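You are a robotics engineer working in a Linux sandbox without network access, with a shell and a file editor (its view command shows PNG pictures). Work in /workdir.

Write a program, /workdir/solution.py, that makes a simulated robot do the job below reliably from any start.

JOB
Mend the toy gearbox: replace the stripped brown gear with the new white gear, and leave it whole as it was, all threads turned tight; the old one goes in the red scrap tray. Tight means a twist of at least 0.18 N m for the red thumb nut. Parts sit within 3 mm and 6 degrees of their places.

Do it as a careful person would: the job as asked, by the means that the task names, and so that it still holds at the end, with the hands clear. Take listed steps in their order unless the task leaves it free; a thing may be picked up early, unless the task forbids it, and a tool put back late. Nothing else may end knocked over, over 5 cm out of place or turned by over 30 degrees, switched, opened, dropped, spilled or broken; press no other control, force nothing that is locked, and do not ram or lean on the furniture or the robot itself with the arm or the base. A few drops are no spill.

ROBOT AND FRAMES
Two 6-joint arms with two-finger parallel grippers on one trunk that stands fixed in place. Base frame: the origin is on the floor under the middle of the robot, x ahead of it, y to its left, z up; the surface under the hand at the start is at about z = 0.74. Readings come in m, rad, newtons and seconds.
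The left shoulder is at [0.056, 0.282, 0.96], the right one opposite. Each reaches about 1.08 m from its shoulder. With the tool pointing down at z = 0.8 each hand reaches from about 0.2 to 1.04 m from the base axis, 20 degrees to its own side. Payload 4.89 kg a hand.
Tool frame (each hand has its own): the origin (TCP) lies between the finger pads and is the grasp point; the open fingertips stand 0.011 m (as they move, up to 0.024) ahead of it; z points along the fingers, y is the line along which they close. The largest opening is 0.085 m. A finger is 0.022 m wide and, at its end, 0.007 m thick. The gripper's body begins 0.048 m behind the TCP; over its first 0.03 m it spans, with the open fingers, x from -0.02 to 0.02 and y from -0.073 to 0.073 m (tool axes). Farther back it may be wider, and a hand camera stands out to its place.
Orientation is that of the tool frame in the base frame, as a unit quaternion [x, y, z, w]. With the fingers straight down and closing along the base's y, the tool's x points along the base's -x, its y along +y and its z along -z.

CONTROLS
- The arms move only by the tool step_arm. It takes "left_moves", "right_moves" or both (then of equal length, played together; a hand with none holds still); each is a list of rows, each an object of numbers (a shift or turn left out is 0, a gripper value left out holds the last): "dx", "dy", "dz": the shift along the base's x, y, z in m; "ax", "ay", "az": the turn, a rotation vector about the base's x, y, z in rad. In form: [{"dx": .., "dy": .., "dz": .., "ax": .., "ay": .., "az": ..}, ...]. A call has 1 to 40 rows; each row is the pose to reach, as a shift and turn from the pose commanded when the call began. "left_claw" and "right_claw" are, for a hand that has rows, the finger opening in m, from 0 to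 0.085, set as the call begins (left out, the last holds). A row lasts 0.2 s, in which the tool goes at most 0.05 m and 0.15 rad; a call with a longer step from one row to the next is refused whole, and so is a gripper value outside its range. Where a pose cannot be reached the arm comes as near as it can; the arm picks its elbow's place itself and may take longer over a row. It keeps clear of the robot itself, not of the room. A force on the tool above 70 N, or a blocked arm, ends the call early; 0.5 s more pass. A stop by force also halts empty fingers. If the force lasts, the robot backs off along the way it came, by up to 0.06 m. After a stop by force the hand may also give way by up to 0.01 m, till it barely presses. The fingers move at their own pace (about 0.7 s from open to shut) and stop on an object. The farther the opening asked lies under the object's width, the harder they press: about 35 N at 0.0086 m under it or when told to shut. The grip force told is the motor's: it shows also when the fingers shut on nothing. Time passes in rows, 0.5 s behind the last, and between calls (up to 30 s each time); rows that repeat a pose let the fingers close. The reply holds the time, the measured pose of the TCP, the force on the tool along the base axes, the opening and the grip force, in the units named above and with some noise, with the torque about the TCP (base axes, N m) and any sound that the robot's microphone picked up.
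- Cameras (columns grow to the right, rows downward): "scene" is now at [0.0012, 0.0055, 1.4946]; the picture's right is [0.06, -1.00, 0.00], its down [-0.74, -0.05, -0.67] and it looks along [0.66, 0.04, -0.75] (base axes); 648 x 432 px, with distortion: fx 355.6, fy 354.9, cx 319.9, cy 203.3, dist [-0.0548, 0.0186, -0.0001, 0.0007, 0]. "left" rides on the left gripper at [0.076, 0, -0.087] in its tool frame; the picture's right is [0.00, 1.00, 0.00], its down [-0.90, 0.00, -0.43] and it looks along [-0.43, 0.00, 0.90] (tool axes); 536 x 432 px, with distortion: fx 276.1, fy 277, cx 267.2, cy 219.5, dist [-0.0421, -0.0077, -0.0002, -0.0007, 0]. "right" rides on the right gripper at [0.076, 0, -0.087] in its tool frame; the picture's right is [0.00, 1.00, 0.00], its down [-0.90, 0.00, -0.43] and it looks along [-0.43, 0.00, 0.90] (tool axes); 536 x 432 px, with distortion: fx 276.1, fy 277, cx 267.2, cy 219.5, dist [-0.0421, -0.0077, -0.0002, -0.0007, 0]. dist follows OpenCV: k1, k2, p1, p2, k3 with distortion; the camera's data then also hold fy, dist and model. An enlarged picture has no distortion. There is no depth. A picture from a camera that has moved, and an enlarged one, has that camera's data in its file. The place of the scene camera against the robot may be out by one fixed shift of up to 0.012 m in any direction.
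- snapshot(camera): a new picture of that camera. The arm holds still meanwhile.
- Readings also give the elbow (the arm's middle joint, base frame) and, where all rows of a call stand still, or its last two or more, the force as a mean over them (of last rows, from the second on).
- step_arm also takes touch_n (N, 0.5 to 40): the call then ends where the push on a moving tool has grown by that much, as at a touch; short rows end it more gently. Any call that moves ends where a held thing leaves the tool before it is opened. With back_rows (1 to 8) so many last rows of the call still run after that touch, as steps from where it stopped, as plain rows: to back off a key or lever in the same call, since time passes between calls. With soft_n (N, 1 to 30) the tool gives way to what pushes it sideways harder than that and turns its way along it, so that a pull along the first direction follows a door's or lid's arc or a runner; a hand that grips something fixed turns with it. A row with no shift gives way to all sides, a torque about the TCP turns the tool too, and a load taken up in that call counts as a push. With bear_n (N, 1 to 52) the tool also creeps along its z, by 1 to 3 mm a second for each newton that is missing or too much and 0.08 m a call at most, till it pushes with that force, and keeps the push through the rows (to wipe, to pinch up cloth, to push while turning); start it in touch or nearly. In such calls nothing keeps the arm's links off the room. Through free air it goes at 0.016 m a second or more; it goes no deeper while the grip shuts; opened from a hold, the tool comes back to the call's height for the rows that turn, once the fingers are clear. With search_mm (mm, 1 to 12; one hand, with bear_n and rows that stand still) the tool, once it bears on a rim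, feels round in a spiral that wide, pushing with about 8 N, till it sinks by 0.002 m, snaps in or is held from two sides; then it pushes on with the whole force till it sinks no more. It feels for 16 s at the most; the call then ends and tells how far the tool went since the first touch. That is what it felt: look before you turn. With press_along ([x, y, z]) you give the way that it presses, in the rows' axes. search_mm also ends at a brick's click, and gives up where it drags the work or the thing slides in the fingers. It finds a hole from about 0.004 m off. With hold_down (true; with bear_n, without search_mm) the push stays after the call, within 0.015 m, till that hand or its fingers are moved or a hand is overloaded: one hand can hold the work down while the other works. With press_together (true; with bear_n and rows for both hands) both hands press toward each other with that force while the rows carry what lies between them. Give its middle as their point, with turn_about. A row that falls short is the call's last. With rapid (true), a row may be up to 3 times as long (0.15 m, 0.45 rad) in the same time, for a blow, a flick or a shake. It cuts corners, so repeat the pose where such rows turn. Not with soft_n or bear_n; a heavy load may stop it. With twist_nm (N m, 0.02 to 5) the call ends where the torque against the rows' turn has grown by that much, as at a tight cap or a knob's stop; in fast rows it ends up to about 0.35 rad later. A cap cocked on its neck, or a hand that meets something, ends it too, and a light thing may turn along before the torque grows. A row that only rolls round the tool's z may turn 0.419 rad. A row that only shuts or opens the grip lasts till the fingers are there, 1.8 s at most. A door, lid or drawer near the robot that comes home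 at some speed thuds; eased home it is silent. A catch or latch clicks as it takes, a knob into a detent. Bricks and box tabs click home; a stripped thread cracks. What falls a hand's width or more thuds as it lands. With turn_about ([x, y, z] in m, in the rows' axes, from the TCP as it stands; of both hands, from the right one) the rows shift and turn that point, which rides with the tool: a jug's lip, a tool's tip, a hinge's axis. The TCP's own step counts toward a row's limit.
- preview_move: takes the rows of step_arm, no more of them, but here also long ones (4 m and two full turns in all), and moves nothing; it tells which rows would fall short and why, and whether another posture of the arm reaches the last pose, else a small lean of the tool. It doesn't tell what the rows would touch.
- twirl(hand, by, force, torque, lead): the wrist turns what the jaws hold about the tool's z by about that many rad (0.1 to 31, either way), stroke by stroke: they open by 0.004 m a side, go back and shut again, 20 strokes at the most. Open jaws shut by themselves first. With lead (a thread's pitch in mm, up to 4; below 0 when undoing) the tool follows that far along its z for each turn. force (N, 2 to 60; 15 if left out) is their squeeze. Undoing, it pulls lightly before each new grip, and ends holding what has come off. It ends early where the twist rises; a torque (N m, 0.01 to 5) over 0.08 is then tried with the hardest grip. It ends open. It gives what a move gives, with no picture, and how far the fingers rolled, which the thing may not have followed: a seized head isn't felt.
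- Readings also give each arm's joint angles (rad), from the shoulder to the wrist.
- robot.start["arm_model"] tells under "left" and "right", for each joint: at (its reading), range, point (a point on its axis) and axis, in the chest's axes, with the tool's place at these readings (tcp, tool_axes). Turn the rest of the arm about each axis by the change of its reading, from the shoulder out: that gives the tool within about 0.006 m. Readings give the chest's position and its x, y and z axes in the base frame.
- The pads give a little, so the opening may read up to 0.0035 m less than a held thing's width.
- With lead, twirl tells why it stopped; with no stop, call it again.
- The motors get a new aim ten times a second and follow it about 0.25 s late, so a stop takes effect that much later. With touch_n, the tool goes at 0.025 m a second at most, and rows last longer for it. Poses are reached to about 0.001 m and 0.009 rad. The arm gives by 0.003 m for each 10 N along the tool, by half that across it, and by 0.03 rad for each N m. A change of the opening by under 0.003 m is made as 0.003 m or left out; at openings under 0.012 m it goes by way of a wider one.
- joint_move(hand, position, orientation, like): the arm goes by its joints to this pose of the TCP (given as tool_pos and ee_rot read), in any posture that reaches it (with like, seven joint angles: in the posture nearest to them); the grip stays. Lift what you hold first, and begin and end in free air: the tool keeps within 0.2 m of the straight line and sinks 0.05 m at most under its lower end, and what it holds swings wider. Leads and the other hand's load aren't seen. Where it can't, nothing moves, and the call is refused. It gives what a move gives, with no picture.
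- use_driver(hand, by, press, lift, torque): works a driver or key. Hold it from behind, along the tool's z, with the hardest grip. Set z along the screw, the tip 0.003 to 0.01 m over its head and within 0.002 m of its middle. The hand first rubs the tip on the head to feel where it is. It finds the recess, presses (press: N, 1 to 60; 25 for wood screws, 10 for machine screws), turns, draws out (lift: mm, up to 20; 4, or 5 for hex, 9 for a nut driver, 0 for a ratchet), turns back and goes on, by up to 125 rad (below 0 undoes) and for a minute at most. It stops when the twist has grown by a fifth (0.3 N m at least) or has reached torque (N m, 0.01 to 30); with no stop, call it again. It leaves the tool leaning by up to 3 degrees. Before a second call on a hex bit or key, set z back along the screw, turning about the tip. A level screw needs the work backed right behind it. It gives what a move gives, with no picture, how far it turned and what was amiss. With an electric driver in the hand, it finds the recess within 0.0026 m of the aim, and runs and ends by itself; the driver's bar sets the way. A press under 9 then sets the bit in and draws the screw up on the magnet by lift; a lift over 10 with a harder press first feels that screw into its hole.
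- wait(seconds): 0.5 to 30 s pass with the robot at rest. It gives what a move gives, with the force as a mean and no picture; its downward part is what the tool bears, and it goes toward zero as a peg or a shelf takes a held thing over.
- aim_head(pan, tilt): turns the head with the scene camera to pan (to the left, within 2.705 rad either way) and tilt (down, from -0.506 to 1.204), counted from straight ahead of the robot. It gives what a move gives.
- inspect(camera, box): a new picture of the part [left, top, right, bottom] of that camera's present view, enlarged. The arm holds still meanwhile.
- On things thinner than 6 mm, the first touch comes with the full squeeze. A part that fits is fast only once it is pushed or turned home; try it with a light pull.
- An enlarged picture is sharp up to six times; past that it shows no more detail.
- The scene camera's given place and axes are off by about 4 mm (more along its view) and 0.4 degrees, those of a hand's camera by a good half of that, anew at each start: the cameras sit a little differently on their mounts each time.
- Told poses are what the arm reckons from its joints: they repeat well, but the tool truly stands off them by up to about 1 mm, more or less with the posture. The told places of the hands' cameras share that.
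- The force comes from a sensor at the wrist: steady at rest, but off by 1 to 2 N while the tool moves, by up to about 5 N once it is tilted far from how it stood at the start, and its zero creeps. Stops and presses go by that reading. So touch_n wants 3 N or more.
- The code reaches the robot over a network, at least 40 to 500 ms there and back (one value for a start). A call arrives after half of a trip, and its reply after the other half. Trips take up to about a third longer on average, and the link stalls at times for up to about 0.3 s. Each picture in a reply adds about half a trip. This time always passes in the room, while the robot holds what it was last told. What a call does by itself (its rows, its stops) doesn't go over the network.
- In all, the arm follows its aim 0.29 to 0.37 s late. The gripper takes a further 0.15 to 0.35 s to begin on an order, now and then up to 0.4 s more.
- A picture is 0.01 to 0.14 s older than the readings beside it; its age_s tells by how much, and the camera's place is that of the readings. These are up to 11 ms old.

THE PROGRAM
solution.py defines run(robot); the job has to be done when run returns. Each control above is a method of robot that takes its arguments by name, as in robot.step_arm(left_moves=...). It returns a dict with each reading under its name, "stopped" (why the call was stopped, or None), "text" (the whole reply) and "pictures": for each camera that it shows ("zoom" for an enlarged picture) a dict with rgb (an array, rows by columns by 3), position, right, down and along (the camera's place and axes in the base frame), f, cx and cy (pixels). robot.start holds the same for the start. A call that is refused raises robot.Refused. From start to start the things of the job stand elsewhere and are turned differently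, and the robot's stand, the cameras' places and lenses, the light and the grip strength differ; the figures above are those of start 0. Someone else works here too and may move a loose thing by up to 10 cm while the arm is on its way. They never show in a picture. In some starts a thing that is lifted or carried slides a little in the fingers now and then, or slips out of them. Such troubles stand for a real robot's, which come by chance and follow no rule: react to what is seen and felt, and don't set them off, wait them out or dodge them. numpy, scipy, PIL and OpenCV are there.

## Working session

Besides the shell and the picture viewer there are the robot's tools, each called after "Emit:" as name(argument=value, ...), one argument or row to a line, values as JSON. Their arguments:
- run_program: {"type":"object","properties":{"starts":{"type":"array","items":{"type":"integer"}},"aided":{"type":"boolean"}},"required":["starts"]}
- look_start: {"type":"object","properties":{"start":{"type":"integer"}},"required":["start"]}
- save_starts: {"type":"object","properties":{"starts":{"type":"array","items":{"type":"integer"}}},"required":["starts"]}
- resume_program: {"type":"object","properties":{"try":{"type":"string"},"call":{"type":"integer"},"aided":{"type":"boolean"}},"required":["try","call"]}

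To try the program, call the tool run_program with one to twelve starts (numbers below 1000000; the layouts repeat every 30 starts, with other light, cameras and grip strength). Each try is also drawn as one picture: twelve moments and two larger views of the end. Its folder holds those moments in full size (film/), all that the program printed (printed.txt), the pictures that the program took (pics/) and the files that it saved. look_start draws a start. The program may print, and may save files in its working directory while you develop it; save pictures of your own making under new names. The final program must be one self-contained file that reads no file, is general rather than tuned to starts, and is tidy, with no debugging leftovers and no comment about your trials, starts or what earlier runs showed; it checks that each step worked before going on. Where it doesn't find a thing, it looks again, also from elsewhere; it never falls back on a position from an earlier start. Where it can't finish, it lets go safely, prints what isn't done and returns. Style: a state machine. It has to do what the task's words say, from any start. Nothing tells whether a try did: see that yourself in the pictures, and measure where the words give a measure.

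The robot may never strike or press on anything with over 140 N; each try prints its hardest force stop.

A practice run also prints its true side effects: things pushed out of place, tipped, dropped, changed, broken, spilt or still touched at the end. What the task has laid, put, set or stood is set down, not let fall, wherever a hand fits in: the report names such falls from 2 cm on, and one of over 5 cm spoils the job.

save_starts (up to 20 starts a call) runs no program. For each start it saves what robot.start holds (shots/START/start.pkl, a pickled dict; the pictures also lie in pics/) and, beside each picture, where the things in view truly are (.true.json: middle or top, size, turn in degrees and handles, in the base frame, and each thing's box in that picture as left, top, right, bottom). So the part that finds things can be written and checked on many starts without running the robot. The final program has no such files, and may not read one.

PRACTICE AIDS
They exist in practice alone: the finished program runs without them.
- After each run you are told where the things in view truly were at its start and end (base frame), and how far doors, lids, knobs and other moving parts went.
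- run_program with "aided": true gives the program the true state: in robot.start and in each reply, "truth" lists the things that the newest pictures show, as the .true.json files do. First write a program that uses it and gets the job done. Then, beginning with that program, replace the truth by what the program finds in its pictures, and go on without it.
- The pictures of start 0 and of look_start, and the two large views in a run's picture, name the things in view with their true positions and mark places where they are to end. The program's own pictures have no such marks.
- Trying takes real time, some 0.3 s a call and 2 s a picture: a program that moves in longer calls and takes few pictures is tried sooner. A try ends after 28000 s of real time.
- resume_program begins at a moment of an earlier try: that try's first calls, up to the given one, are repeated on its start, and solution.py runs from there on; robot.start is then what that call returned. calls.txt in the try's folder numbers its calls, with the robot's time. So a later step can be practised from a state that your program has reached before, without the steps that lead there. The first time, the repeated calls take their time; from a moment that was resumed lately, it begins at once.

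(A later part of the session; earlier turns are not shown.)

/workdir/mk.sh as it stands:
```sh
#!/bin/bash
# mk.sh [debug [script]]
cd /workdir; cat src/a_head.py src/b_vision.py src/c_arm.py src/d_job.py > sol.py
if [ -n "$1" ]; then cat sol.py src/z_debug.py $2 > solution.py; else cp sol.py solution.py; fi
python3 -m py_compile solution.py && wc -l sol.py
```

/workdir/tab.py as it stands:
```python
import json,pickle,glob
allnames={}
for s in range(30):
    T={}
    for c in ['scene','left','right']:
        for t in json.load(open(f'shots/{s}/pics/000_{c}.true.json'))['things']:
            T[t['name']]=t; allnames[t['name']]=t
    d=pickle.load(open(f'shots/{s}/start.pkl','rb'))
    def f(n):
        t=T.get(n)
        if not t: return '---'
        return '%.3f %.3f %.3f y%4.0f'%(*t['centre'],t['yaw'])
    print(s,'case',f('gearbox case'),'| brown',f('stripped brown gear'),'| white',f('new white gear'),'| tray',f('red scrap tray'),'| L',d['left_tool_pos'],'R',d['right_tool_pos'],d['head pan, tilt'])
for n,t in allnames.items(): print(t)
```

```bash
cd /workdir && cat src/d_job.py
```

```text
# ---------------------------------------------------------------------------------- the job

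TABLE_GUESS = 0.74
TRAVEL = 0.122       # heights of the tool over the table: clear of the gearbox with a part in hand,
OVERVIEW = 0.26      # and for a wide view
ELBOW_ROOM = 0.016   # how much wider than a part the fingers open
TIGHT = 0.26         # N m, with a margin over the 0.18 that counts as tight
ROUNDS = 8           # tries for each step
MAP_CELLS, MAP_STEP = 160, 2 * MM
LYING = (2 * MM, 2 * MM, 1.5 * MM, 0.02, 0.02, 0.02)

# Where the camera looks at the nut from to find its own place on the hand: yaw, x, y, height.
MOUNT_VIEWS = [(0, -0.02, 0, 0.12), (0, 0, 0, 0.025), (PI / 2, 0, 0, 0.025), (PI / 2, -0.03, 0.05, 0.05),
               (PI / 2, 0, 0, 0.09), (-PI / 2, 0, 0, 0.09), (-PI / 2, -0.03, -0.05, 0.05), (-PI / 2, 0, 0, 0.025)]
# Where it looks over the table from, counted from the gearbox.
VANTAGES = [(-0.08, 0), (0, 0.1), (0, -0.12), (-0.14, 0.16), (-0.14, -0.18), (-0.2, 0)]


class Mender:
    """The state machine: each state is a method that returns the next one."""

    def __init__(self, robot):
        self.robot = robot
        self.arm = None
        self.table = TABLE_GUESS
        self.grey = None       # the table's colour to the hand camera
        self.bare = None       # a map of how far the bare table reaches round each place
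        self.places = {}       # where each thing was last seen or left
        self.held = None       # the pose of the part in hand, in the tool's frame
        self.steps = list(STEPS)
        self.rounds = 0
        self.trouble = ''

    def run(self):
        state = self.locate
        while state:
            try:
                state = state()
            except (Setback, self.robot.Refused) as trouble:
                self.trouble = str(trouble)
                self.rounds += 1
                state = self.recover if self.rounds < ROUNDS else self.give_up
            except GiveUp as trouble:
                self.trouble = str(trouble)
                state = self.give_up

    @property
    def part(self):
        return self.steps[0][0]

    @property
    def goal(self):
        return self.steps[0][1]

    @property
    def gearbox(self):
        return self.places[GEARBOX]

    @property
    def work_yaw(self):
        """The hand's yaw with which the fingers close across the gearbox."""
        return nearest(self.gearbox.yaw, 0.5 * self.arm.sign, PI)

    def seat(self, part):
        return level(self.gearbox.apply(part.seat), self.work_yaw)

    # ------------------------------------------------------------------ getting one's bearings

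    def locate(self):
        """Finds the gearbox with the head camera, picks an arm and takes the other out of the way."""
        picture = self.robot.start['pictures']['scene']
        for pan in (None, 0.0, 0.5, -0.5):
            if pan is not None:
                for side in ('left', 'right'):
                    self.park(Arm(self.robot, side))
                self.robot.aim_head(pan=pan, tilt=0.8)
                picture = self.robot.snapshot(camera='scene')['pictures']['scene']
            clue, place = self.spot_gearbox(View(picture, camera_pose(picture)), level([0.7, 0, self.table]), 0.6)
            if clue > 0.05:
                break
        else:
            raise GiveUp('the gearbox is not to be seen')
        arms = [Arm(self.robot, 'right'), Arm(self.robot, 'left')]
        spare = [arm.slack(hand_at(place.at + TRAVEL * UP)) for arm in arms]
        self.arm, idle = arms if min(spare[1], 0.03) <= spare[0] else arms[::-1]
        self.park(idle)
        self.places[GEARBOX] = place
        return self.survey

    @staticmethod
    def park(arm):
        arm.move(arm.pose, claw=WIDE_OPEN)
        arm.move(hand_at([0.35, 0.62 * arm.sign, 1.08]))

    @staticmethod
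    def spot_gearbox(view, middle, span):
        """Where a red nut stands over a blue gear over a yellow plate."""
        step, grey, clues = 4 * MM, grey_of(view.rgb), 1.0
        for colour, z, blur in ((YELLOW, 0.006, 0.04), (BLUE, 0.033, 0.015), (RED, 0.065, 0.008)):
            clues = clues * view.share(middle.nudged(z * UP), int(span / step), step, grey, colour, blur)
        return peaks(clues[None], middle, step)[0]

    def survey(self):
        """Finds the gearbox's place and heading with the hand camera, and maps the bare table."""
        for vantage in VANTAGES:
            view = self.overlook(vantage)
            _, place = self.spot_gearbox(view, level(self.gearbox.at), 0.15)
            match, plate = pin_down(view, PLATE, [place], 0.015, (5 * MM, 5 * MM, 0, 0, 0, 0.05),
                                    np.arange(0, PI, 0.02))
            if match > GEARBOX.sure:
                break
        else:
            raise GiveUp('the gearbox is not to be seen from near by')
        self.grey = grey_of(view.rgb)
        green = view.share(plate.nudged(0.02 * UP), 45, MAP_STEP, self.grey, GREEN, MAP_STEP)[33:58]
        self.places[GEARBOX] = plate * level((0, 0, 0), 0 if green[:, 45:].sum() > green[:, :45].sum() else PI)
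        self.map_table(view)
        return self.calibrate

    def map_table(self, view):
        self.map_middle = self.gearbox.at
        image, covered = view.plan(level(self.map_middle), MAP_CELLS, MAP_STEP)
        slope = ndimage.gaussian_gradient_magnitude(np.log(image.mean(2) + 12), 1.0)
        plain = covered & painted(image, self.grey, GREY) & (slope < 0.035)
        patches, _ = ndimage.label(ndimage.binary_erosion(plain, iterations=2))
        close = gap(GEARBOX, self.gearbox, self.map_points()) < 0.05
        table = patches == np.bincount(patches[close & (patches > 0)], minlength=2).argmax()
        self.bare = (ndimage.distance_transform_edt(table) + 2) * MAP_STEP

    def map_points(self):
        line = np.arange(-MAP_CELLS, MAP_CELLS + 1) * MAP_STEP
        return self.map_middle + np.dstack(np.broadcast_arrays(line[None], line[:, None], 0.0))

    def calibrate(self):
        """Finds the camera's true place on the hand from views of the nut, and feels the nut's height."""
        arm, top, sightings = self.arm, self.seat(NUT).apply(NUT.height * UP), []
        for yaw, *offset in MOUNT_VIEWS:
            arm.move(arm.within_reach(hand_at(top + offset, yaw)))
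            view = arm.zoom(top, 0.026)
            match, nut = pin_down(view, NUT.shape, [level(top - (NUT.height + z) * UP) for z in (-0.005, 0, 0.005)],
                                  0.016, (3 * MM, 3 * MM, 5 * MM, 0, 0, 0))
            if match > NUT.sure:
                sightings.append((view, arm.pose, view.pixels(nut.apply(NUT.height * UP))))
        if len(sightings) < len(MOUNT_VIEWS) - 2:
            raise Setback('the nut is not to be seen well')
        _, top = self.solve_mount(sightings, top)
        arm.move(hand_at(top + (FINGER + 0.014) * UP, self.work_yaw), claw=0.0)
        if not arm.sink(hand_at(top + (FINGER - 0.012) * UP, self.work_yaw), 4):
            raise Setback('the nut is not to be felt')
        arm.move(arm.pose.nudged(0.004 * UP))
        arm.sink(arm.pose.nudged(-0.008 * UP), 3)
        arm.mount, top = self.solve_mount(sightings, np.r_[top[:2], arm.pose.at[2] - FINGER])
        arm.move(arm.pose.nudged(0.012 * UP))
        self.table = top[2] - NUT.seat[2] - NUT.height
        self.places[GEARBOX] = level([top[0], top[1], self.table], self.gearbox.yaw)
        for part in (NUT, BRIDGE, BLUE_GEAR, OLD_GEAR):
            self.places[part] = self.seat(part)
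        self.rounds = 0
        return self.prepare

    def solve_mount(self, sightings, top):
        """The mount with which all views agree on a point at the given height, and that point."""
        def unpack(x):
            return self.arm.mount.nudged(x[:3], x[3:6]), top + np.r_[x[6:], 0]

        def misses(x):
            mount, point = unpack(x)
            errors = []
            for view, tool, pixel in sightings:
                view.camera = tool * mount
                errors.append((view.pixels(point) - pixel) * view.pixel_size(point) / (0.12 * MM))
            return np.r_[np.real(errors), np.imag(errors), x[:3] / (6 * MM), x[3:6] / 0.005]

        solution = least_squares(misses, np.zeros(8), x_scale=MM, loss='soft_l1', f_scale=2)
        if np.median(np.abs(solution.fun)) > 4:
            raise Setback('the views of the nut do not agree')
        return unpack(solution.x)

    # ------------------------------------------------------------------ going about and looking

    def travel(self, tool, claw=None):
        """Goes up, across above everything on the table, and down to a pose or as near as it can."""
        def raised(pose):
            return self.arm.within_reach(pose.nudged(max(self.table + TRAVEL - pose.at[2], 0) * UP))

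        here = self.arm.pose
        if np.linalg.norm((here.at - tool.at)[:2]) > 6 * MM or (here.turn * tool.turn.inv()).magnitude() > 0.1:
            self.arm.move(raised(here), raised(tool), self.arm.within_reach(tool), claw=claw)
        else:
            self.arm.move(self.arm.within_reach(tool), claw=claw)

    def overlook(self, vantage):
        self.travel(hand_at([*(self.gearbox.at[:2] + vantage), self.table + OVERVIEW]), claw=WIDE_OPEN)
        return self.arm.snapshot()

    def yaw_for(self, thing, pose):
        """A yaw that leaves room for the fingers at a thing, and keeps the hand slim behind the gearbox."""
        if thing is not TRAY and thing.stretch:
            return nearest(pose.yaw, self.work_yaw / 2, PI)
        if gap(GEARBOX, self.gearbox, pose.at) < -0.03:
            return self.work_yaw
        if self.arm.slack(hand_at(pose.at + 0.09 * UP)) < 0.005:
            return self.arm.bearing(pose.at)
        liked = 0.0 if pose.at[0] > self.gearbox.at[0] + 0.04 else self.work_yaw

        def cost(yaw):
            reach = thing.width / 2 + np.array([0.012, 0.03])
            fingers = level(pose.at, yaw).apply(np.outer(np.r_[reach, -reach], [0, 1, 0]))
            return abs(yaw - liked) + 200 * np.maximum(0.012 - self.room(fingers, thing), 0).sum()

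        return liked if thing is TRAY else min(np.r_[liked, np.linspace(-PI / 2, PI / 2, 13)], key=cost)

    def room(self, points, but):
        """How far points lie from all known things but one."""
        return np.min([gap(thing, pose, points) for thing, pose in self.places.items() if thing is not but], axis=0)

    def supports(self, thing, place):
        """The ways in which a thing near a place could stand upright."""
        poses = [level([place.at[0], place.at[1], self.table], place.yaw)]
        if thing is not TRAY:
            if TRAY in self.places and gap(TRAY, self.places[TRAY], place.at) < 0.01:
                poses.append(poses[0].nudged(TRAY_FLOOR * UP))
            if np.linalg.norm((place.at - self.seat(thing).at)[:2]) < 0.03:
                poses.append(self.seat(thing))
        return poses

    def recognise(self, thing, place, span):
        """A thing's pose from an enlarged picture, if it stands upright within `span` of a place."""
        poses = self.supports(thing, place)
        points = np.vstack([spine(thing, pose.nudged(thing.height / 2 * UP)) for pose in poses])
        view = self.arm.zoom(points, thing.radius + span)
        yaws = np.arange(-0.2, 0.21, 0.02) if thing.stretch else (0.0,)
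        match, pose = pin_down(view, thing.shape, poses, span, LYING[:5] + (LYING[5] * bool(thing.stretch),), yaws)
        support = min(poses, key=lambda p: abs(p.at[2] - pose.at[2]))
        if match < thing.sure or pose.tilt > 0.07 or abs(pose.at[2] - support.at[2]) > 3 * MM:
            return None
        if self.tinted(view, thing, pose) < 0.3:
            return None
        return fit([view], thing.shape, level(pose.at + (view.camera.at - pose.at) * (support.at[2] - pose.at[2])
                                              / (view.camera.at[2] - pose.at[2]), pose.yaw),
                   (MM, MM, 0, 0, 0, 0.01 * bool(thing.stretch)))[1]

    def tinted(self, view, thing, pose):
        """How much of a thing's face shows its colour."""
        if thing is BRIDGE and gap(GEARBOX, self.gearbox, pose.at) < 0:
            return 1.0
        inside = view.pixels(pose.apply(thing.shape[:, :3] * [0.75, 0.75, 1]))
        return sample(np.float32(painted(view.rgb, self.grey, thing.colour)), inside[None]).mean()

    def examine(self, thing):
        """Looks down on the place where a thing should be, and notes it if it is there."""
        place = self.places[thing]
        claw = None if self.held else WIDE_OPEN if thing is TRAY else thing.width + ELBOW_ROOM
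        self.travel(hand_at([place.at[0], place.at[1], self.table + TRAVEL], self.yaw_for(thing, place)), claw)
        pose = self.recognise(thing, place, 0.015)
        if pose:
            self.places[thing] = pose
        return pose

    def clues(self, view, thing):
        """The likeliest places of a thing in a wide picture."""
        step, span, middle = (2 if thing.stretch else 1.2) * MM, 0.36, level(self.gearbox.at)
        yaws = np.arange(0, PI, 0.05) if thing.stretch else (0.0,)
        edges = scan(view, thing.shape[thing.shape[:, 6] > 0], middle, span, step, yaws)
        colour = view.share(middle.nudged(0.6 * thing.height * UP), int(span / step), step,
                            self.grey, thing.colour, thing.radius / 2)
        return [pose for _, pose in peaks((np.maximum(edges, 0) + 0.15) * (colour + 0.2), middle, step, 3, yaws)]

    def find(self, thing):
        """Looks for a thing where it should be, and then all over the table."""
        if thing in self.places and self.examine(thing):
            return self.places[thing]
        for vantage in VANTAGES:
            for clue in self.clues(self.overlook(vantage), thing):
                pose = self.recognise(thing, clue, 0.012)
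                if pose:
                    self.places[thing] = pose
                    if self.examine(thing):
                        return self.places[thing]
                    raise Setback(f'the {thing.name} is no longer where it was')
        raise GiveUp(f'the {thing.name} is not to be found')

    def sight_posts(self):
        """Notes where the stud and the pin stand now: the case has some play on its plate."""
        self.travel(hand_at(self.seat(self.part).at * [1, 1, 0] + (self.table + 0.105) * UP, self.work_yaw), 0.06)
        view = self.arm.zoom(self.gearbox.apply([[0, 0, STUD_TOP], [PIN_X, 0, PIN_TOP]]), 0.008)
        match, pose = pin_down(view, POSTS, [self.gearbox], 2.5 * MM, (MM, MM, 0, 0, 0, 0.004))
        if match > 0.3:
            self.places[GEARBOX] = pose

    def look_in_hand(self):
        """Notes how the part sits in the fingers."""
        part, guess = self.part, self.arm.pose * self.held
        if self.arm.opening < 0.004:
            raise Setback(f'the {part.name} slipped out of the fingers')
        view = self.arm.zoom(spine(part, guess.nudged(part.height / 2 * guess.axis)), part.radius + 0.008)
        guesses = [guess * Pose(z * MM * UP) for z in (0, 1.5, 3, -1.5, -3, -4.5, -6)]
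        turn = 0.02 * bool(part.stretch)
        match, pose = pin_down(view, part.shape, guesses, 0.008, (2 * MM, 2 * MM, 2 * MM, 0.03, 0.03, turn))
        if np.linalg.norm(shortest_turn(guess.axis, pose.axis)) < 0.03:
            straight = pose.swung(pose.apply(part.height * UP), shortest_turn(pose.axis, guess.axis))
            match, pose = fit([view], part.shape, straight, (MM, MM, MM, 0, 0, turn), 0.3 * MM)
        if match < 0.6 * part.sure:
            raise Setback(f'the {part.name} sits badly in the fingers')
        self.held = self.arm.pose.inverse() * pose

    # ------------------------------------------------------------------ one step of the job

    def prepare(self):
        """Makes sure of the place where the part is to go."""
        if self.goal == SCRAP:
            self.find(TRAY)
        elif self.goal == MOUNT:
            self.sight_posts()
        return self.seek

    def seek(self):
        pose = self.find(self.part)
        if self.arrived(pose):
            return self.tighten if self.steps[0] == (NUT, MOUNT) else self.next_step
        return self.unscrew if self.part is NUT and self.seated(NUT, pose) else self.pick_up

    def seated(self, part, pose):
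        seat = self.seat(part)
        askew = abs(nearest(pose.yaw, seat.yaw, PI) - seat.yaw) if part.stretch else 0.0
        return np.linalg.norm(pose.at - seat.at) < 3 * MM and max(pose.tilt, askew) < 0.06

    def arrived(self, pose):
        part = self.part
        if self.goal == MOUNT:
            return self.seated(part, pose)
        if self.goal == SCRAP:
            middle = self.places[TRAY].inverse().apply(pose.apply(part.height / 2 * UP))
            return bool(np.all(np.abs(middle) < [0.036, 0.03, 0.026]))
        return min(gap(thing, self.places[thing], spine(part, pose)).min()
                   for thing in (GEARBOX, TRAY) if thing in self.places) > part.radius

    def at_nut(self):
        """The pose from which the fingers reach the nut all along its thread."""
        return hand_at(self.seat(NUT).at + (0.005 + FINGER) * UP, lean_and_yaw(self.arm.pose)[1])

    def unscrew(self):
        arm = self.arm
        self.places[GEARBOX] = level([*self.places[NUT].at[:2], self.table], self.gearbox.yaw)
        for _ in range(12):
            arm.move(self.at_nut(), claw=NUT.width + 0.013)
            if 'come off' in arm.twirl(by=-2 * PI, force=15, lead=-1.0):
                break
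        else:
            raise Setback('the nut does not come off')
        arm.grip(0.0)
        self.held = Pose((0, 0, FINGER), DOWN)
        arm.move(arm.pose.nudged(0.012 * UP), pace=0.004)
        self.look_in_hand()
        return self.put_aside

    def pick_up(self):
        arm, part, pose = self.arm, self.part, self.places[self.part]
        yaw = self.yaw_for(part, pose)
        pose = level(pose.at, yaw)
        tool = hand_at(pose.at + (part.tips + FINGER) * UP, yaw)
        in_gearbox = self.seated(part, pose)
        if not in_gearbox:
            tool = arm.leaned_to_reach(tool, pose.at + part.tips * UP)
            tool = tool.nudged(0.011 * np.sin(PI - tool.tilt) * UP)
        self.travel(tool.nudged((part.height - part.tips + 0.012) * UP), claw=part.width + ELBOW_ROOM)
        if arm.sink(tool, 5) and arm.pose.at[2] > tool.at[2] + 2 * MM:
            raise Setback(f'the fingers met something at the {part.name}')
        arm.grip(0.0)
        if abs(arm.opening - part.width) > 0.004:
            raise Setback(f'the fingers missed the {part.name}')
        self.held = arm.pose.inverse() * pose
        rise = part.post - part.seat[2] + 0.004 if in_gearbox else 0.012
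        arm.move(arm.pose.nudged(rise * UP), pace=0.005)
        self.look_in_hand()
        if self.goal == ASIDE or not self.held_straight():
            return self.put_aside
        return self.scrap if self.goal == SCRAP else self.mount

    def held_straight(self):
        return self.held.tilt > PI - 0.08

    def carrying(self, target):
        """The tool's pose that holds the part at a target."""
        return target * self.held.inverse()

    def free_spot(self):
        """The handiest place with bare table all round the part and the hand."""
        part, points = self.part, self.map_points()
        room = np.minimum(self.bare, self.room(points, part))
        heading = np.array([np.sin(self.work_yaw), np.cos(self.work_yaw)])
        least = np.min([ndimage.shift(room, s * heading / MAP_STEP, order=0)
                        for s in np.linspace(-part.stretch, part.stretch, 13 if part.stretch else 1)], axis=0)
        offset = (points - self.gearbox.at)[..., :2]
        cost = (np.linalg.norm(offset + [0.05, 0], axis=-1) + 10 * np.maximum(part.radius + 0.028 - least, 0)
                + 3 * np.maximum(offset[..., 0], 0)
                + 3 * np.maximum(np.linalg.norm((points - self.arm.base)[..., :2], axis=-1) - 0.86, 0))
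        best = np.unravel_index(cost.argmin(), cost.shape)
        if least[best] < part.radius + 0.01:
            raise GiveUp(f'there is no room for the {part.name}')
        return level([points[best][0], points[best][1], self.table], self.work_yaw)

    def set_down(self, target):
        """Lowers the part till it stands, lets go and rises."""
        arm, part = self.arm, self.part
        tool = arm.leaned_to_reach(self.carrying(target), target.at)
        lying = tool * self.held
        tool = tool.nudged(part.radius * np.sin(lying.tilt) * UP)
        self.travel(tool.nudged(0.035 * UP))
        touched = arm.sink(tool.nudged(-0.01 * UP), 3.5)
        if arm.opening < 0.004:
            raise Setback(f'the {part.name} slipped out of the fingers')
        if not touched or arm.pose.at[2] > tool.at[2] + 0.012:
            self.bare[np.linalg.norm((self.map_points() - target.at)[..., :2], axis=-1) < 0.03] = 0
            raise Setback(f'the {part.name} found no footing')
        self.let_go()

    def let_go(self):
        self.places[self.part] = self.arm.pose * self.held
        self.held = None
        self.arm.grip(min(self.arm.opening + ELBOW_ROOM, WIDE_OPEN))
        self.arm.move(self.arm.within_reach(self.arm.pose.nudged(0.025 * UP)), pace=0.01)

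    def put_aside(self):
        self.set_down(self.free_spot())
        return self.check

    def scrap(self):
        tray = self.examine(TRAY)
        if not tray:
            raise Setback('the scrap tray is no longer where it was')
        self.set_down(level(tray.at + TRAY_FLOOR * UP, self.yaw_for(TRAY, tray)))
        return self.check

    def mount(self):
        """Threads the part onto its post and takes it down to its seat."""
        arm, part, seat = self.arm, self.part, self.seat(self.part)
        top = self.table + part.post
        home = self.table + THREAD_START if part is NUT else seat.at[2]

        def holding_at(z):
            return self.carrying(level([seat.at[0], seat.at[1], z], seat.yaw))

        def foot():
            return (arm.pose * self.held).at[2]

        for _ in range(3):
            self.travel(holding_at(top + 0.011))
            self.look_in_hand()
            arm.move(holding_at(top + 0.004), pace=0.005)
            arm.sink(holding_at(home - 0.004), 5)
            for force in (6, 7, 8, 10):
                if foot() > home + 1.2 * MM and arm.opening > 0.004:
                    arm.sink(arm.pose.nudged((home - 0.004 - foot()) * UP), force)
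            if foot() < home + 1.5 * MM:
                break
            arm.move(arm.pose.nudged((top + 0.005 - foot()) * UP), pace=0.005)
        else:
            raise Setback(f'the {part.name} does not go onto its post')
        if arm.opening < 0.004:
            raise Setback(f'the {part.name} slipped out of the fingers')
        if part is NUT:
            arm.sink(arm.pose.nudged(-0.006 * UP), 8)
            self.held = None
            return self.tighten
        self.let_go()
        return self.check

    def tighten(self):
        arm = self.arm
        self.places[NUT] = self.seat(NUT)
        if arm.opening > NUT.width + 0.004:
            arm.move(self.at_nut())
        for _ in range(10):
            stop = arm.twirl(by=2 * PI, force=15, lead=1.0, torque=TIGHT)
            arm.move(self.at_nut(), claw=NUT.width + 0.013)
            if stop:
                break
        if 'torque asked' not in stop:
            raise Setback('the nut does not get tight')
        return self.check

    def check(self):
        pose = self.examine(self.part)
        if not (pose and self.arrived(pose)):
            raise Setback(f'the {self.part.name} is not {self.goal}')
        return self.next_step

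    def next_step(self):
        print(f'The {self.part.name} is {self.goal}.')
        self.steps.pop(0)
        self.rounds = 0
        return self.prepare if self.steps else self.finish

    def recover(self):
        """Empties the hand and lifts it clear; the step then begins anew."""
        print(f'Trying again: {self.trouble}.')
        if NUT not in self.places:
            return self.calibrate if self.bare is not None else self.survey if self.arm else self.locate
        if self.held and self.arm.opening > 0.004:
            self.set_down(self.free_spot())
        else:
            if self.held:
                self.places[self.part] = level((self.arm.pose * self.held).at, (self.arm.pose * self.held).yaw)
            self.held = None
            if self.arm.opening > 0.004:
                self.arm.grip(min(self.arm.opening + 0.008, WIDE_OPEN))
            self.arm.move(self.arm.within_reach(self.arm.pose.nudged(0.02 * UP)), pace=0.01)
        return self.prepare

    def finish(self):
        self.overlook(VANTAGES[0])
        print('The gearbox is mended.')

    def give_up(self):
        print(f'Stopping: {self.trouble}.')
        print('Not done: ' + '; '.join(f'{part.name} {goal}' for part, goal in self.steps) + '.')


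def run(robot):
    Mender(robot).run()
```

```bash
cd /workdir && ./mk.sh debug && python3 tab.py | cut -c1-200
```

```text
1015 sol.py
0 case 0.722 0.020 0.776 y -90 | brown 0.722 0.053 0.763 y -90 | white 0.615 0.086 0.751 y 137 | tray 0.590 0.222 0.752 y -88 | L [0.5792, 0.2728, 1.0911] R [0.5308, -0.1825, 1.0359] [0.063, 0.843]
1 case 0.722 -0.130 0.776 y -90 | brown 0.722 -0.097 0.763 y -90 | white 0.852 -0.161 0.751 y  -9 | tray 0.708 0.065 0.752 y -80 | L [0.6326, 0.1936, 1.007] R [0.6471, -0.434, 1.0275] [-0.209, 0.6]
2 case 0.772 0.020 0.776 y -90 | brown 0.772 0.053 0.763 y -90 | white 0.727 -0.169 0.751 y-167 | tray 0.671 0.210 0.752 y -68 | L [0.6194, 0.2859, 1.0197] R [0.6562, -0.2843, 0.9883] [0.005, 0.805]
3 case 0.722 -0.130 0.776 y -90 | brown 0.722 -0.096 0.763 y -90 | white 0.642 -0.178 0.751 y  13 | tray 0.604 0.020 0.752 y -87 | L [0.551, 0.1017, 0.9887] R [0.5487, -0.4125, 1.0119] [-0.133, 0.843]
4 case 0.672 -0.130 0.776 y -90 | brown 0.672 -0.096 0.763 y -90 | white 0.762 -0.187 0.751 y-118 | tray 0.537 -0.009 0.752 y -62 | L [0.5544, 0.0821, 1.0724] R [0.5553, -0.3408, 0.9982] [-0.023, 0.89
5 case 0.872 -0.030 0.776 y -90 | brown 0.872 0.004 0.763 y -90 | white 0.806 -0.238 0.751 y-180 | tray --- | L [0.5127, 0.2263, 1.0416] R [0.6745, -0.3259, 1.0883] [-0.024, 0.717]
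6 case 0.722 -0.130 0.776 y -90 | brown 0.722 -0.096 0.763 y -90 | white 0.813 -0.142 0.751 y  97 | tray 0.603 -0.013 0.752 y-119 | L [0.541, 0.1463, 1.0649] R [0.5528, -0.3544, 1.0273] [-0.084, 0.838
7 case 0.822 -0.130 0.776 y -90 | brown 0.822 -0.096 0.763 y -90 | white 0.757 -0.325 0.751 y -96 | tray 0.704 -0.024 0.752 y-117 | L [0.538, 0.1576, 1.0414] R [0.5636, -0.3522, 1.0633] [-0.136, 0.794
8 case 0.772 -0.080 0.776 y -90 | brown 0.772 -0.046 0.763 y -90 | white 0.676 -0.313 0.751 y-125 | tray 0.628 0.018 0.752 y -87 | L [0.5326, 0.1741, 1.0591] R [0.5274, -0.3392, 1.007] [-0.25, 0.843]
9 case 0.722 -0.130 0.776 y -90 | brown 0.722 -0.097 0.763 y -90 | white 0.727 0.041 0.751 y 163 | tray 0.601 -0.191 0.752 y  84 | L [0.6402, 0.0881, 0.9974] R [0.5992, -0.4443, 1.07] [-0.054, 0.831]
10 case 0.772 -0.130 0.776 y -90 | brown 0.772 -0.096 0.763 y -90 | white 0.635 -0.227 0.751 y -58 | tray 0.629 -0.013 0.752 y -98 | L [0.5465, 0.1247, 1.0223] R [0.5455, -0.3448, 1.0013] [-0.29, 0.86
11 case 0.872 -0.130 0.776 y -90 | brown 0.872 -0.097 0.763 y -90 | white 0.962 -0.179 0.751 y   9 | tray 0.770 0.069 0.752 y -81 | L [0.5457, 0.127, 1.0809] R [0.562, -0.2876, 1.0018] [0.045, 0.761]
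12 case 0.672 -0.130 0.776 y -90 | brown 0.672 -0.096 0.763 y -90 | white 0.775 -0.194 0.751 y -62 | tray 0.643 0.055 0.752 y -94 | L [0.5326, 0.1752, 1.0209] R [0.6597, -0.355, 1.082] [-0.091, 0.831]
13 case 0.772 -0.130 0.776 y -90 | brown 0.772 -0.097 0.763 y -90 | white 0.693 -0.073 0.751 y 100 | tray 0.684 0.058 0.752 y -84 | L [0.6105, 0.15, 1.051] R [0.4966, -0.2596, 1.0566] [0.04, 0.831]
14 case 0.722 -0.130 0.776 y -90 | brown 0.722 -0.096 0.763 y -90 | white 0.829 0.029 0.751 y-180 | tray 0.655 0.043 0.752 y -66 | L [0.6626, 0.134, 1.0119] R [0.5656, -0.3868, 1.0635] [-0.119, 0.834]
15 case 0.672 -0.080 0.776 y -90 | brown 0.672 -0.047 0.763 y -90 | white 0.559 -0.302 0.751 y -16 | tray 0.569 0.110 0.752 y-103 | L [0.62, 0.1899, 1.0788] R [0.5182, -0.2133, 1.0465] [-0.204, 0.885]
16 case 0.672 -0.130 0.776 y -90 | brown 0.672 -0.096 0.763 y -90 | white 0.654 -0.302 0.751 y 176 | tray 0.690 0.077 0.752 y -84 | L [0.5347, 0.1692, 1.0799] R [0.6226, -0.4482, 1.0529] [-0.195, 0.84
17 case 0.822 -0.080 0.776 y -90 | brown 0.822 -0.046 0.763 y -90 | white 0.796 -0.262 0.751 y 102 | tray 0.711 0.058 0.752 y -90 | L [0.5691, 0.2388, 1.0392] R [0.5619, -0.3448, 1.0548] [-0.19, 0.75]
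18 case 0.772 -0.080 0.776 y -90 | brown 0.772 -0.047 0.763 y -90 | white 0.699 -0.264 0.751 y  97 | tray 0.657 -0.005 0.752 y  61 | L [0.5393, 0.1516, 1.0729] R [0.568, -0.3742, 0.9886] [-0.103, 0.80
19 case 0.872 -0.030 0.776 y -90 | brown 0.872 0.003 0.763 y -90 | white 0.713 -0.047 0.751 y-150 | tray 0.782 0.174 0.752 y -78 | L [0.6733, 0.2138, 1.0476] R [0.6313, -0.2432, 0.9904] [-0.049, 0.585
20 case 0.672 -0.130 0.776 y -90 | brown 0.672 -0.097 0.763 y -90 | white 0.577 -0.295 0.751 y -10 | tray 0.530 0.068 0.752 y -90 | L [0.6525, 0.2282, 0.9901] R [0.6374, -0.4141, 1.0805] [-0.269, 0.78
21 case 0.722 -0.130 0.776 y -90 | brown 0.722 -0.097 0.763 y -90 | white 0.635 -0.259 0.751 y 124 | tray 0.590 0.055 0.752 y-104 | L [0.6623, 0.2305, 1.0736] R [0.5619, -0.2803, 1.0645] [-0.148, 0.84
22 case 0.722 -0.030 0.776 y -90 | brown 0.722 0.003 0.763 y -90 | white 0.602 -0.060 0.751 y  54 | tray 0.602 0.061 0.752 y -88 | L [0.651, 0.2707, 1.0849] R [0.5647, -0.2178, 1.0405] [-0.276, 0.826]
23 case 0.772 -0.080 0.776 y -90 | brown 0.772 -0.047 0.763 y -90 | white 0.860 -0.134 0.751 y-173 | tray 0.641 0.061 0.752 y-106 | L [0.6067, 0.1839, 1.0059] R [0.5328, -0.2657, 0.9882] [-0.059, 0.80
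24 case 0.772 -0.030 0.776 y -90 | brown 0.772 0.003 0.763 y -90 | white 0.874 -0.133 0.751 y -53 | tray 0.623 0.100 0.752 y -87 | L [0.6856, 0.2984, 0.9829] R [0.6797, -0.2449, 1.0532] [-0.223, 0.721
25 case 0.772 -0.130 0.776 y -90 | brown 0.772 -0.097 0.763 y -90 | white 0.881 0.007 0.751 y  46 | tray 0.641 -0.194 0.752 y  -2 | L [0.6535, 0.1866, 1.026] R [0.6618, -0.4087, 0.9958] [-0.398, 0.761
26 case 0.722 -0.030 0.776 y -90 | brown 0.722 0.003 0.763 y -90 | white 0.704 -0.264 0.751 y 142 | tray 0.587 -0.040 0.752 y -90 | L [0.7223, 0.2955, 0.9881] R [0.6375, -0.2496, 0.9936] [-0.202, 0.85
27 case 0.672 -0.180 0.776 y -90 | brown 0.672 -0.146 0.763 y -90 | white 0.650 -0.008 0.751 y -24 | tray 0.546 0.009 0.752 y-102 | L [0.5548, 0.0788, 1.0484] R [0.485, -0.3769, 1.0477] [-0.175, 0.869
28 case 0.672 -0.030 0.776 y -90 | brown 0.672 0.003 0.763 y -90 | white 0.515 -0.013 0.751 y  72 | tray 0.553 0.141 0.752 y -99 | L [0.6091, 0.247, 1.0001] R [0.6116, -0.2505, 1.0811] [-0.033, 0.881]
29 case 0.822 -0.180 0.776 y -90 | brown 0.822 -0.146 0.763 y -90 | white 0.728 -0.304 0.751 y -88 | tray 0.702 -0.080 0.752 y-121 | L [0.5923, 0.062, 0.9956] R [0.5243, -0.4036, 1.0119] [-0.162, 0.77
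{'name': 'gearbox case', 'centre': [0.822, -0.18, 0.776], 'size': [0.188, 0.056, 0.061], 'yaw': -90.0, 'tilt': 0, 'foot_top_z': [0.746, 0.807], 'box': [340, 312, 463, 352]}
{'name': 'new white gear', 'centre': [0.728, -0.304, 0.751], 'size': [0.042, 0.042, 0.022], 'yaw': -88.0, 'tilt': 0, 'foot_top_z': [0.74, 0.762], 'box': [317, 270, 345, 295]}
{'name': 'orange gear', 'centre': [0.822, -0.208, 0.759], 'size': [0.04, 0.04, 0.014], 'yaw': -90.0, 'tilt': 0, 'foot_top_z': [0.752, 0.766], 'box': [369, 324, 379, 340]}
{'name': 'green gear', 'centre': [0.822, -0.241, 0.762], 'size': [0.025, 0.025, 0.02], 'yaw': -90.0, 'tilt': 0, 'foot_top_z': [0.752, 0.772], 'box': [355, 323, 371, 341]}
{'name': 'blue gear', 'centre': [0.822, -0.18, 0.768], 'size': [0.05, 0.05, 0.033], 'yaw': -90.0, 'tilt': 0, 'foot_top_z': [0.752, 0.785]}
{'name': 'clear bridge', 'centre': [0.822, -0.18, 0.791], 'size': [0.188, 0.022, 0.01], 'yaw': -90.0, 'tilt': 0, 'foot_top_z': [0.786, 0.796], 'box': [348, 340, 386, 355]}
{'name': 'red thumb nut', 'centre': [0.822, -0.18, 0.803], 'size': [0.026, 0.026, 0.014], 'yaw': -90.0, 'tilt': 0, 'foot_top_z': [0.796, 0.81]}
{'name': 'stripped brown gear', 'centre': [0.822, -0.146, 0.763], 'size': [0.042, 0.042, 0.022], 'yaw': -90.0, 'tilt': 0, 'foot_top_z': [0.752, 0.774]}
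{'name': 'scrap tray', 'top': [0.702, -0.08, 0.744], 'size': [0.094, 0.079], 'yaw': -121.0}
{'name': 'red lamp lens', 'centre': [0.687, -0.555, 0.747], 'size': [0.012, 0.012, 0.014], 'yaw': -90.0, 'tilt': 0, 'foot_top_z': [0.74, 0.753], 'box': [164, 256, 174, 266]}
{'name': 'red scrap tray', 'centre': [0.702, -0.08, 0.752], 'size': [0.1, 0.085, 0.024], 'yaw': -121.0, 'tilt': 0, 'foot_top_z': [0.74, 0.764], 'box': [432, 235, 518, 306]}
{'name': 'green power button', 'centre': [0.687, -0.61, 0.752], 'size': [0.012, 0.012, 0.025], 'yaw': -90.0, 'tilt': 0, 'foot_top_z': [0.74, 0.765], 'box': [124, 256, 139, 271]}
{'name': 'circuit board', 'centre': [0.802, -0.545, 0.748], 'size': [0.128, 0.046, 0.016], 'yaw': 0.0, 'tilt': 0, 'foot_top_z': [0.74, 0.756], 'box': [169, 286, 204, 347]}
{'name': 'handset case', 'centre': [0.597, -0.58, 0.748], 'size': [0.14, 0.058, 0.016], 'yaw': -90.0, 'tilt': 0, 'foot_top_z': [0.74, 0.756], 'box': [-21, 100, 57, 155]}
{'name': 'handset cover', 'centre': [0.827, -0.58, 0.76], 'size': [0.14, 0.058, 0.04], 'yaw': -90.0, 'tilt': 0, 'foot_top_z': [0.74, 0.78], 'box': [-9, 264, 103, 311]}
{'name': 'gearbox leaflet', 'centre': [0.891, -0.103, 0.873], 'size': [0.42, 0.193, 0.265], 'yaw': -73.0, 'tilt': 0, 'foot_top_z': [0.74, 1.005], 'box': [224, 220, 540, 457]}
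```

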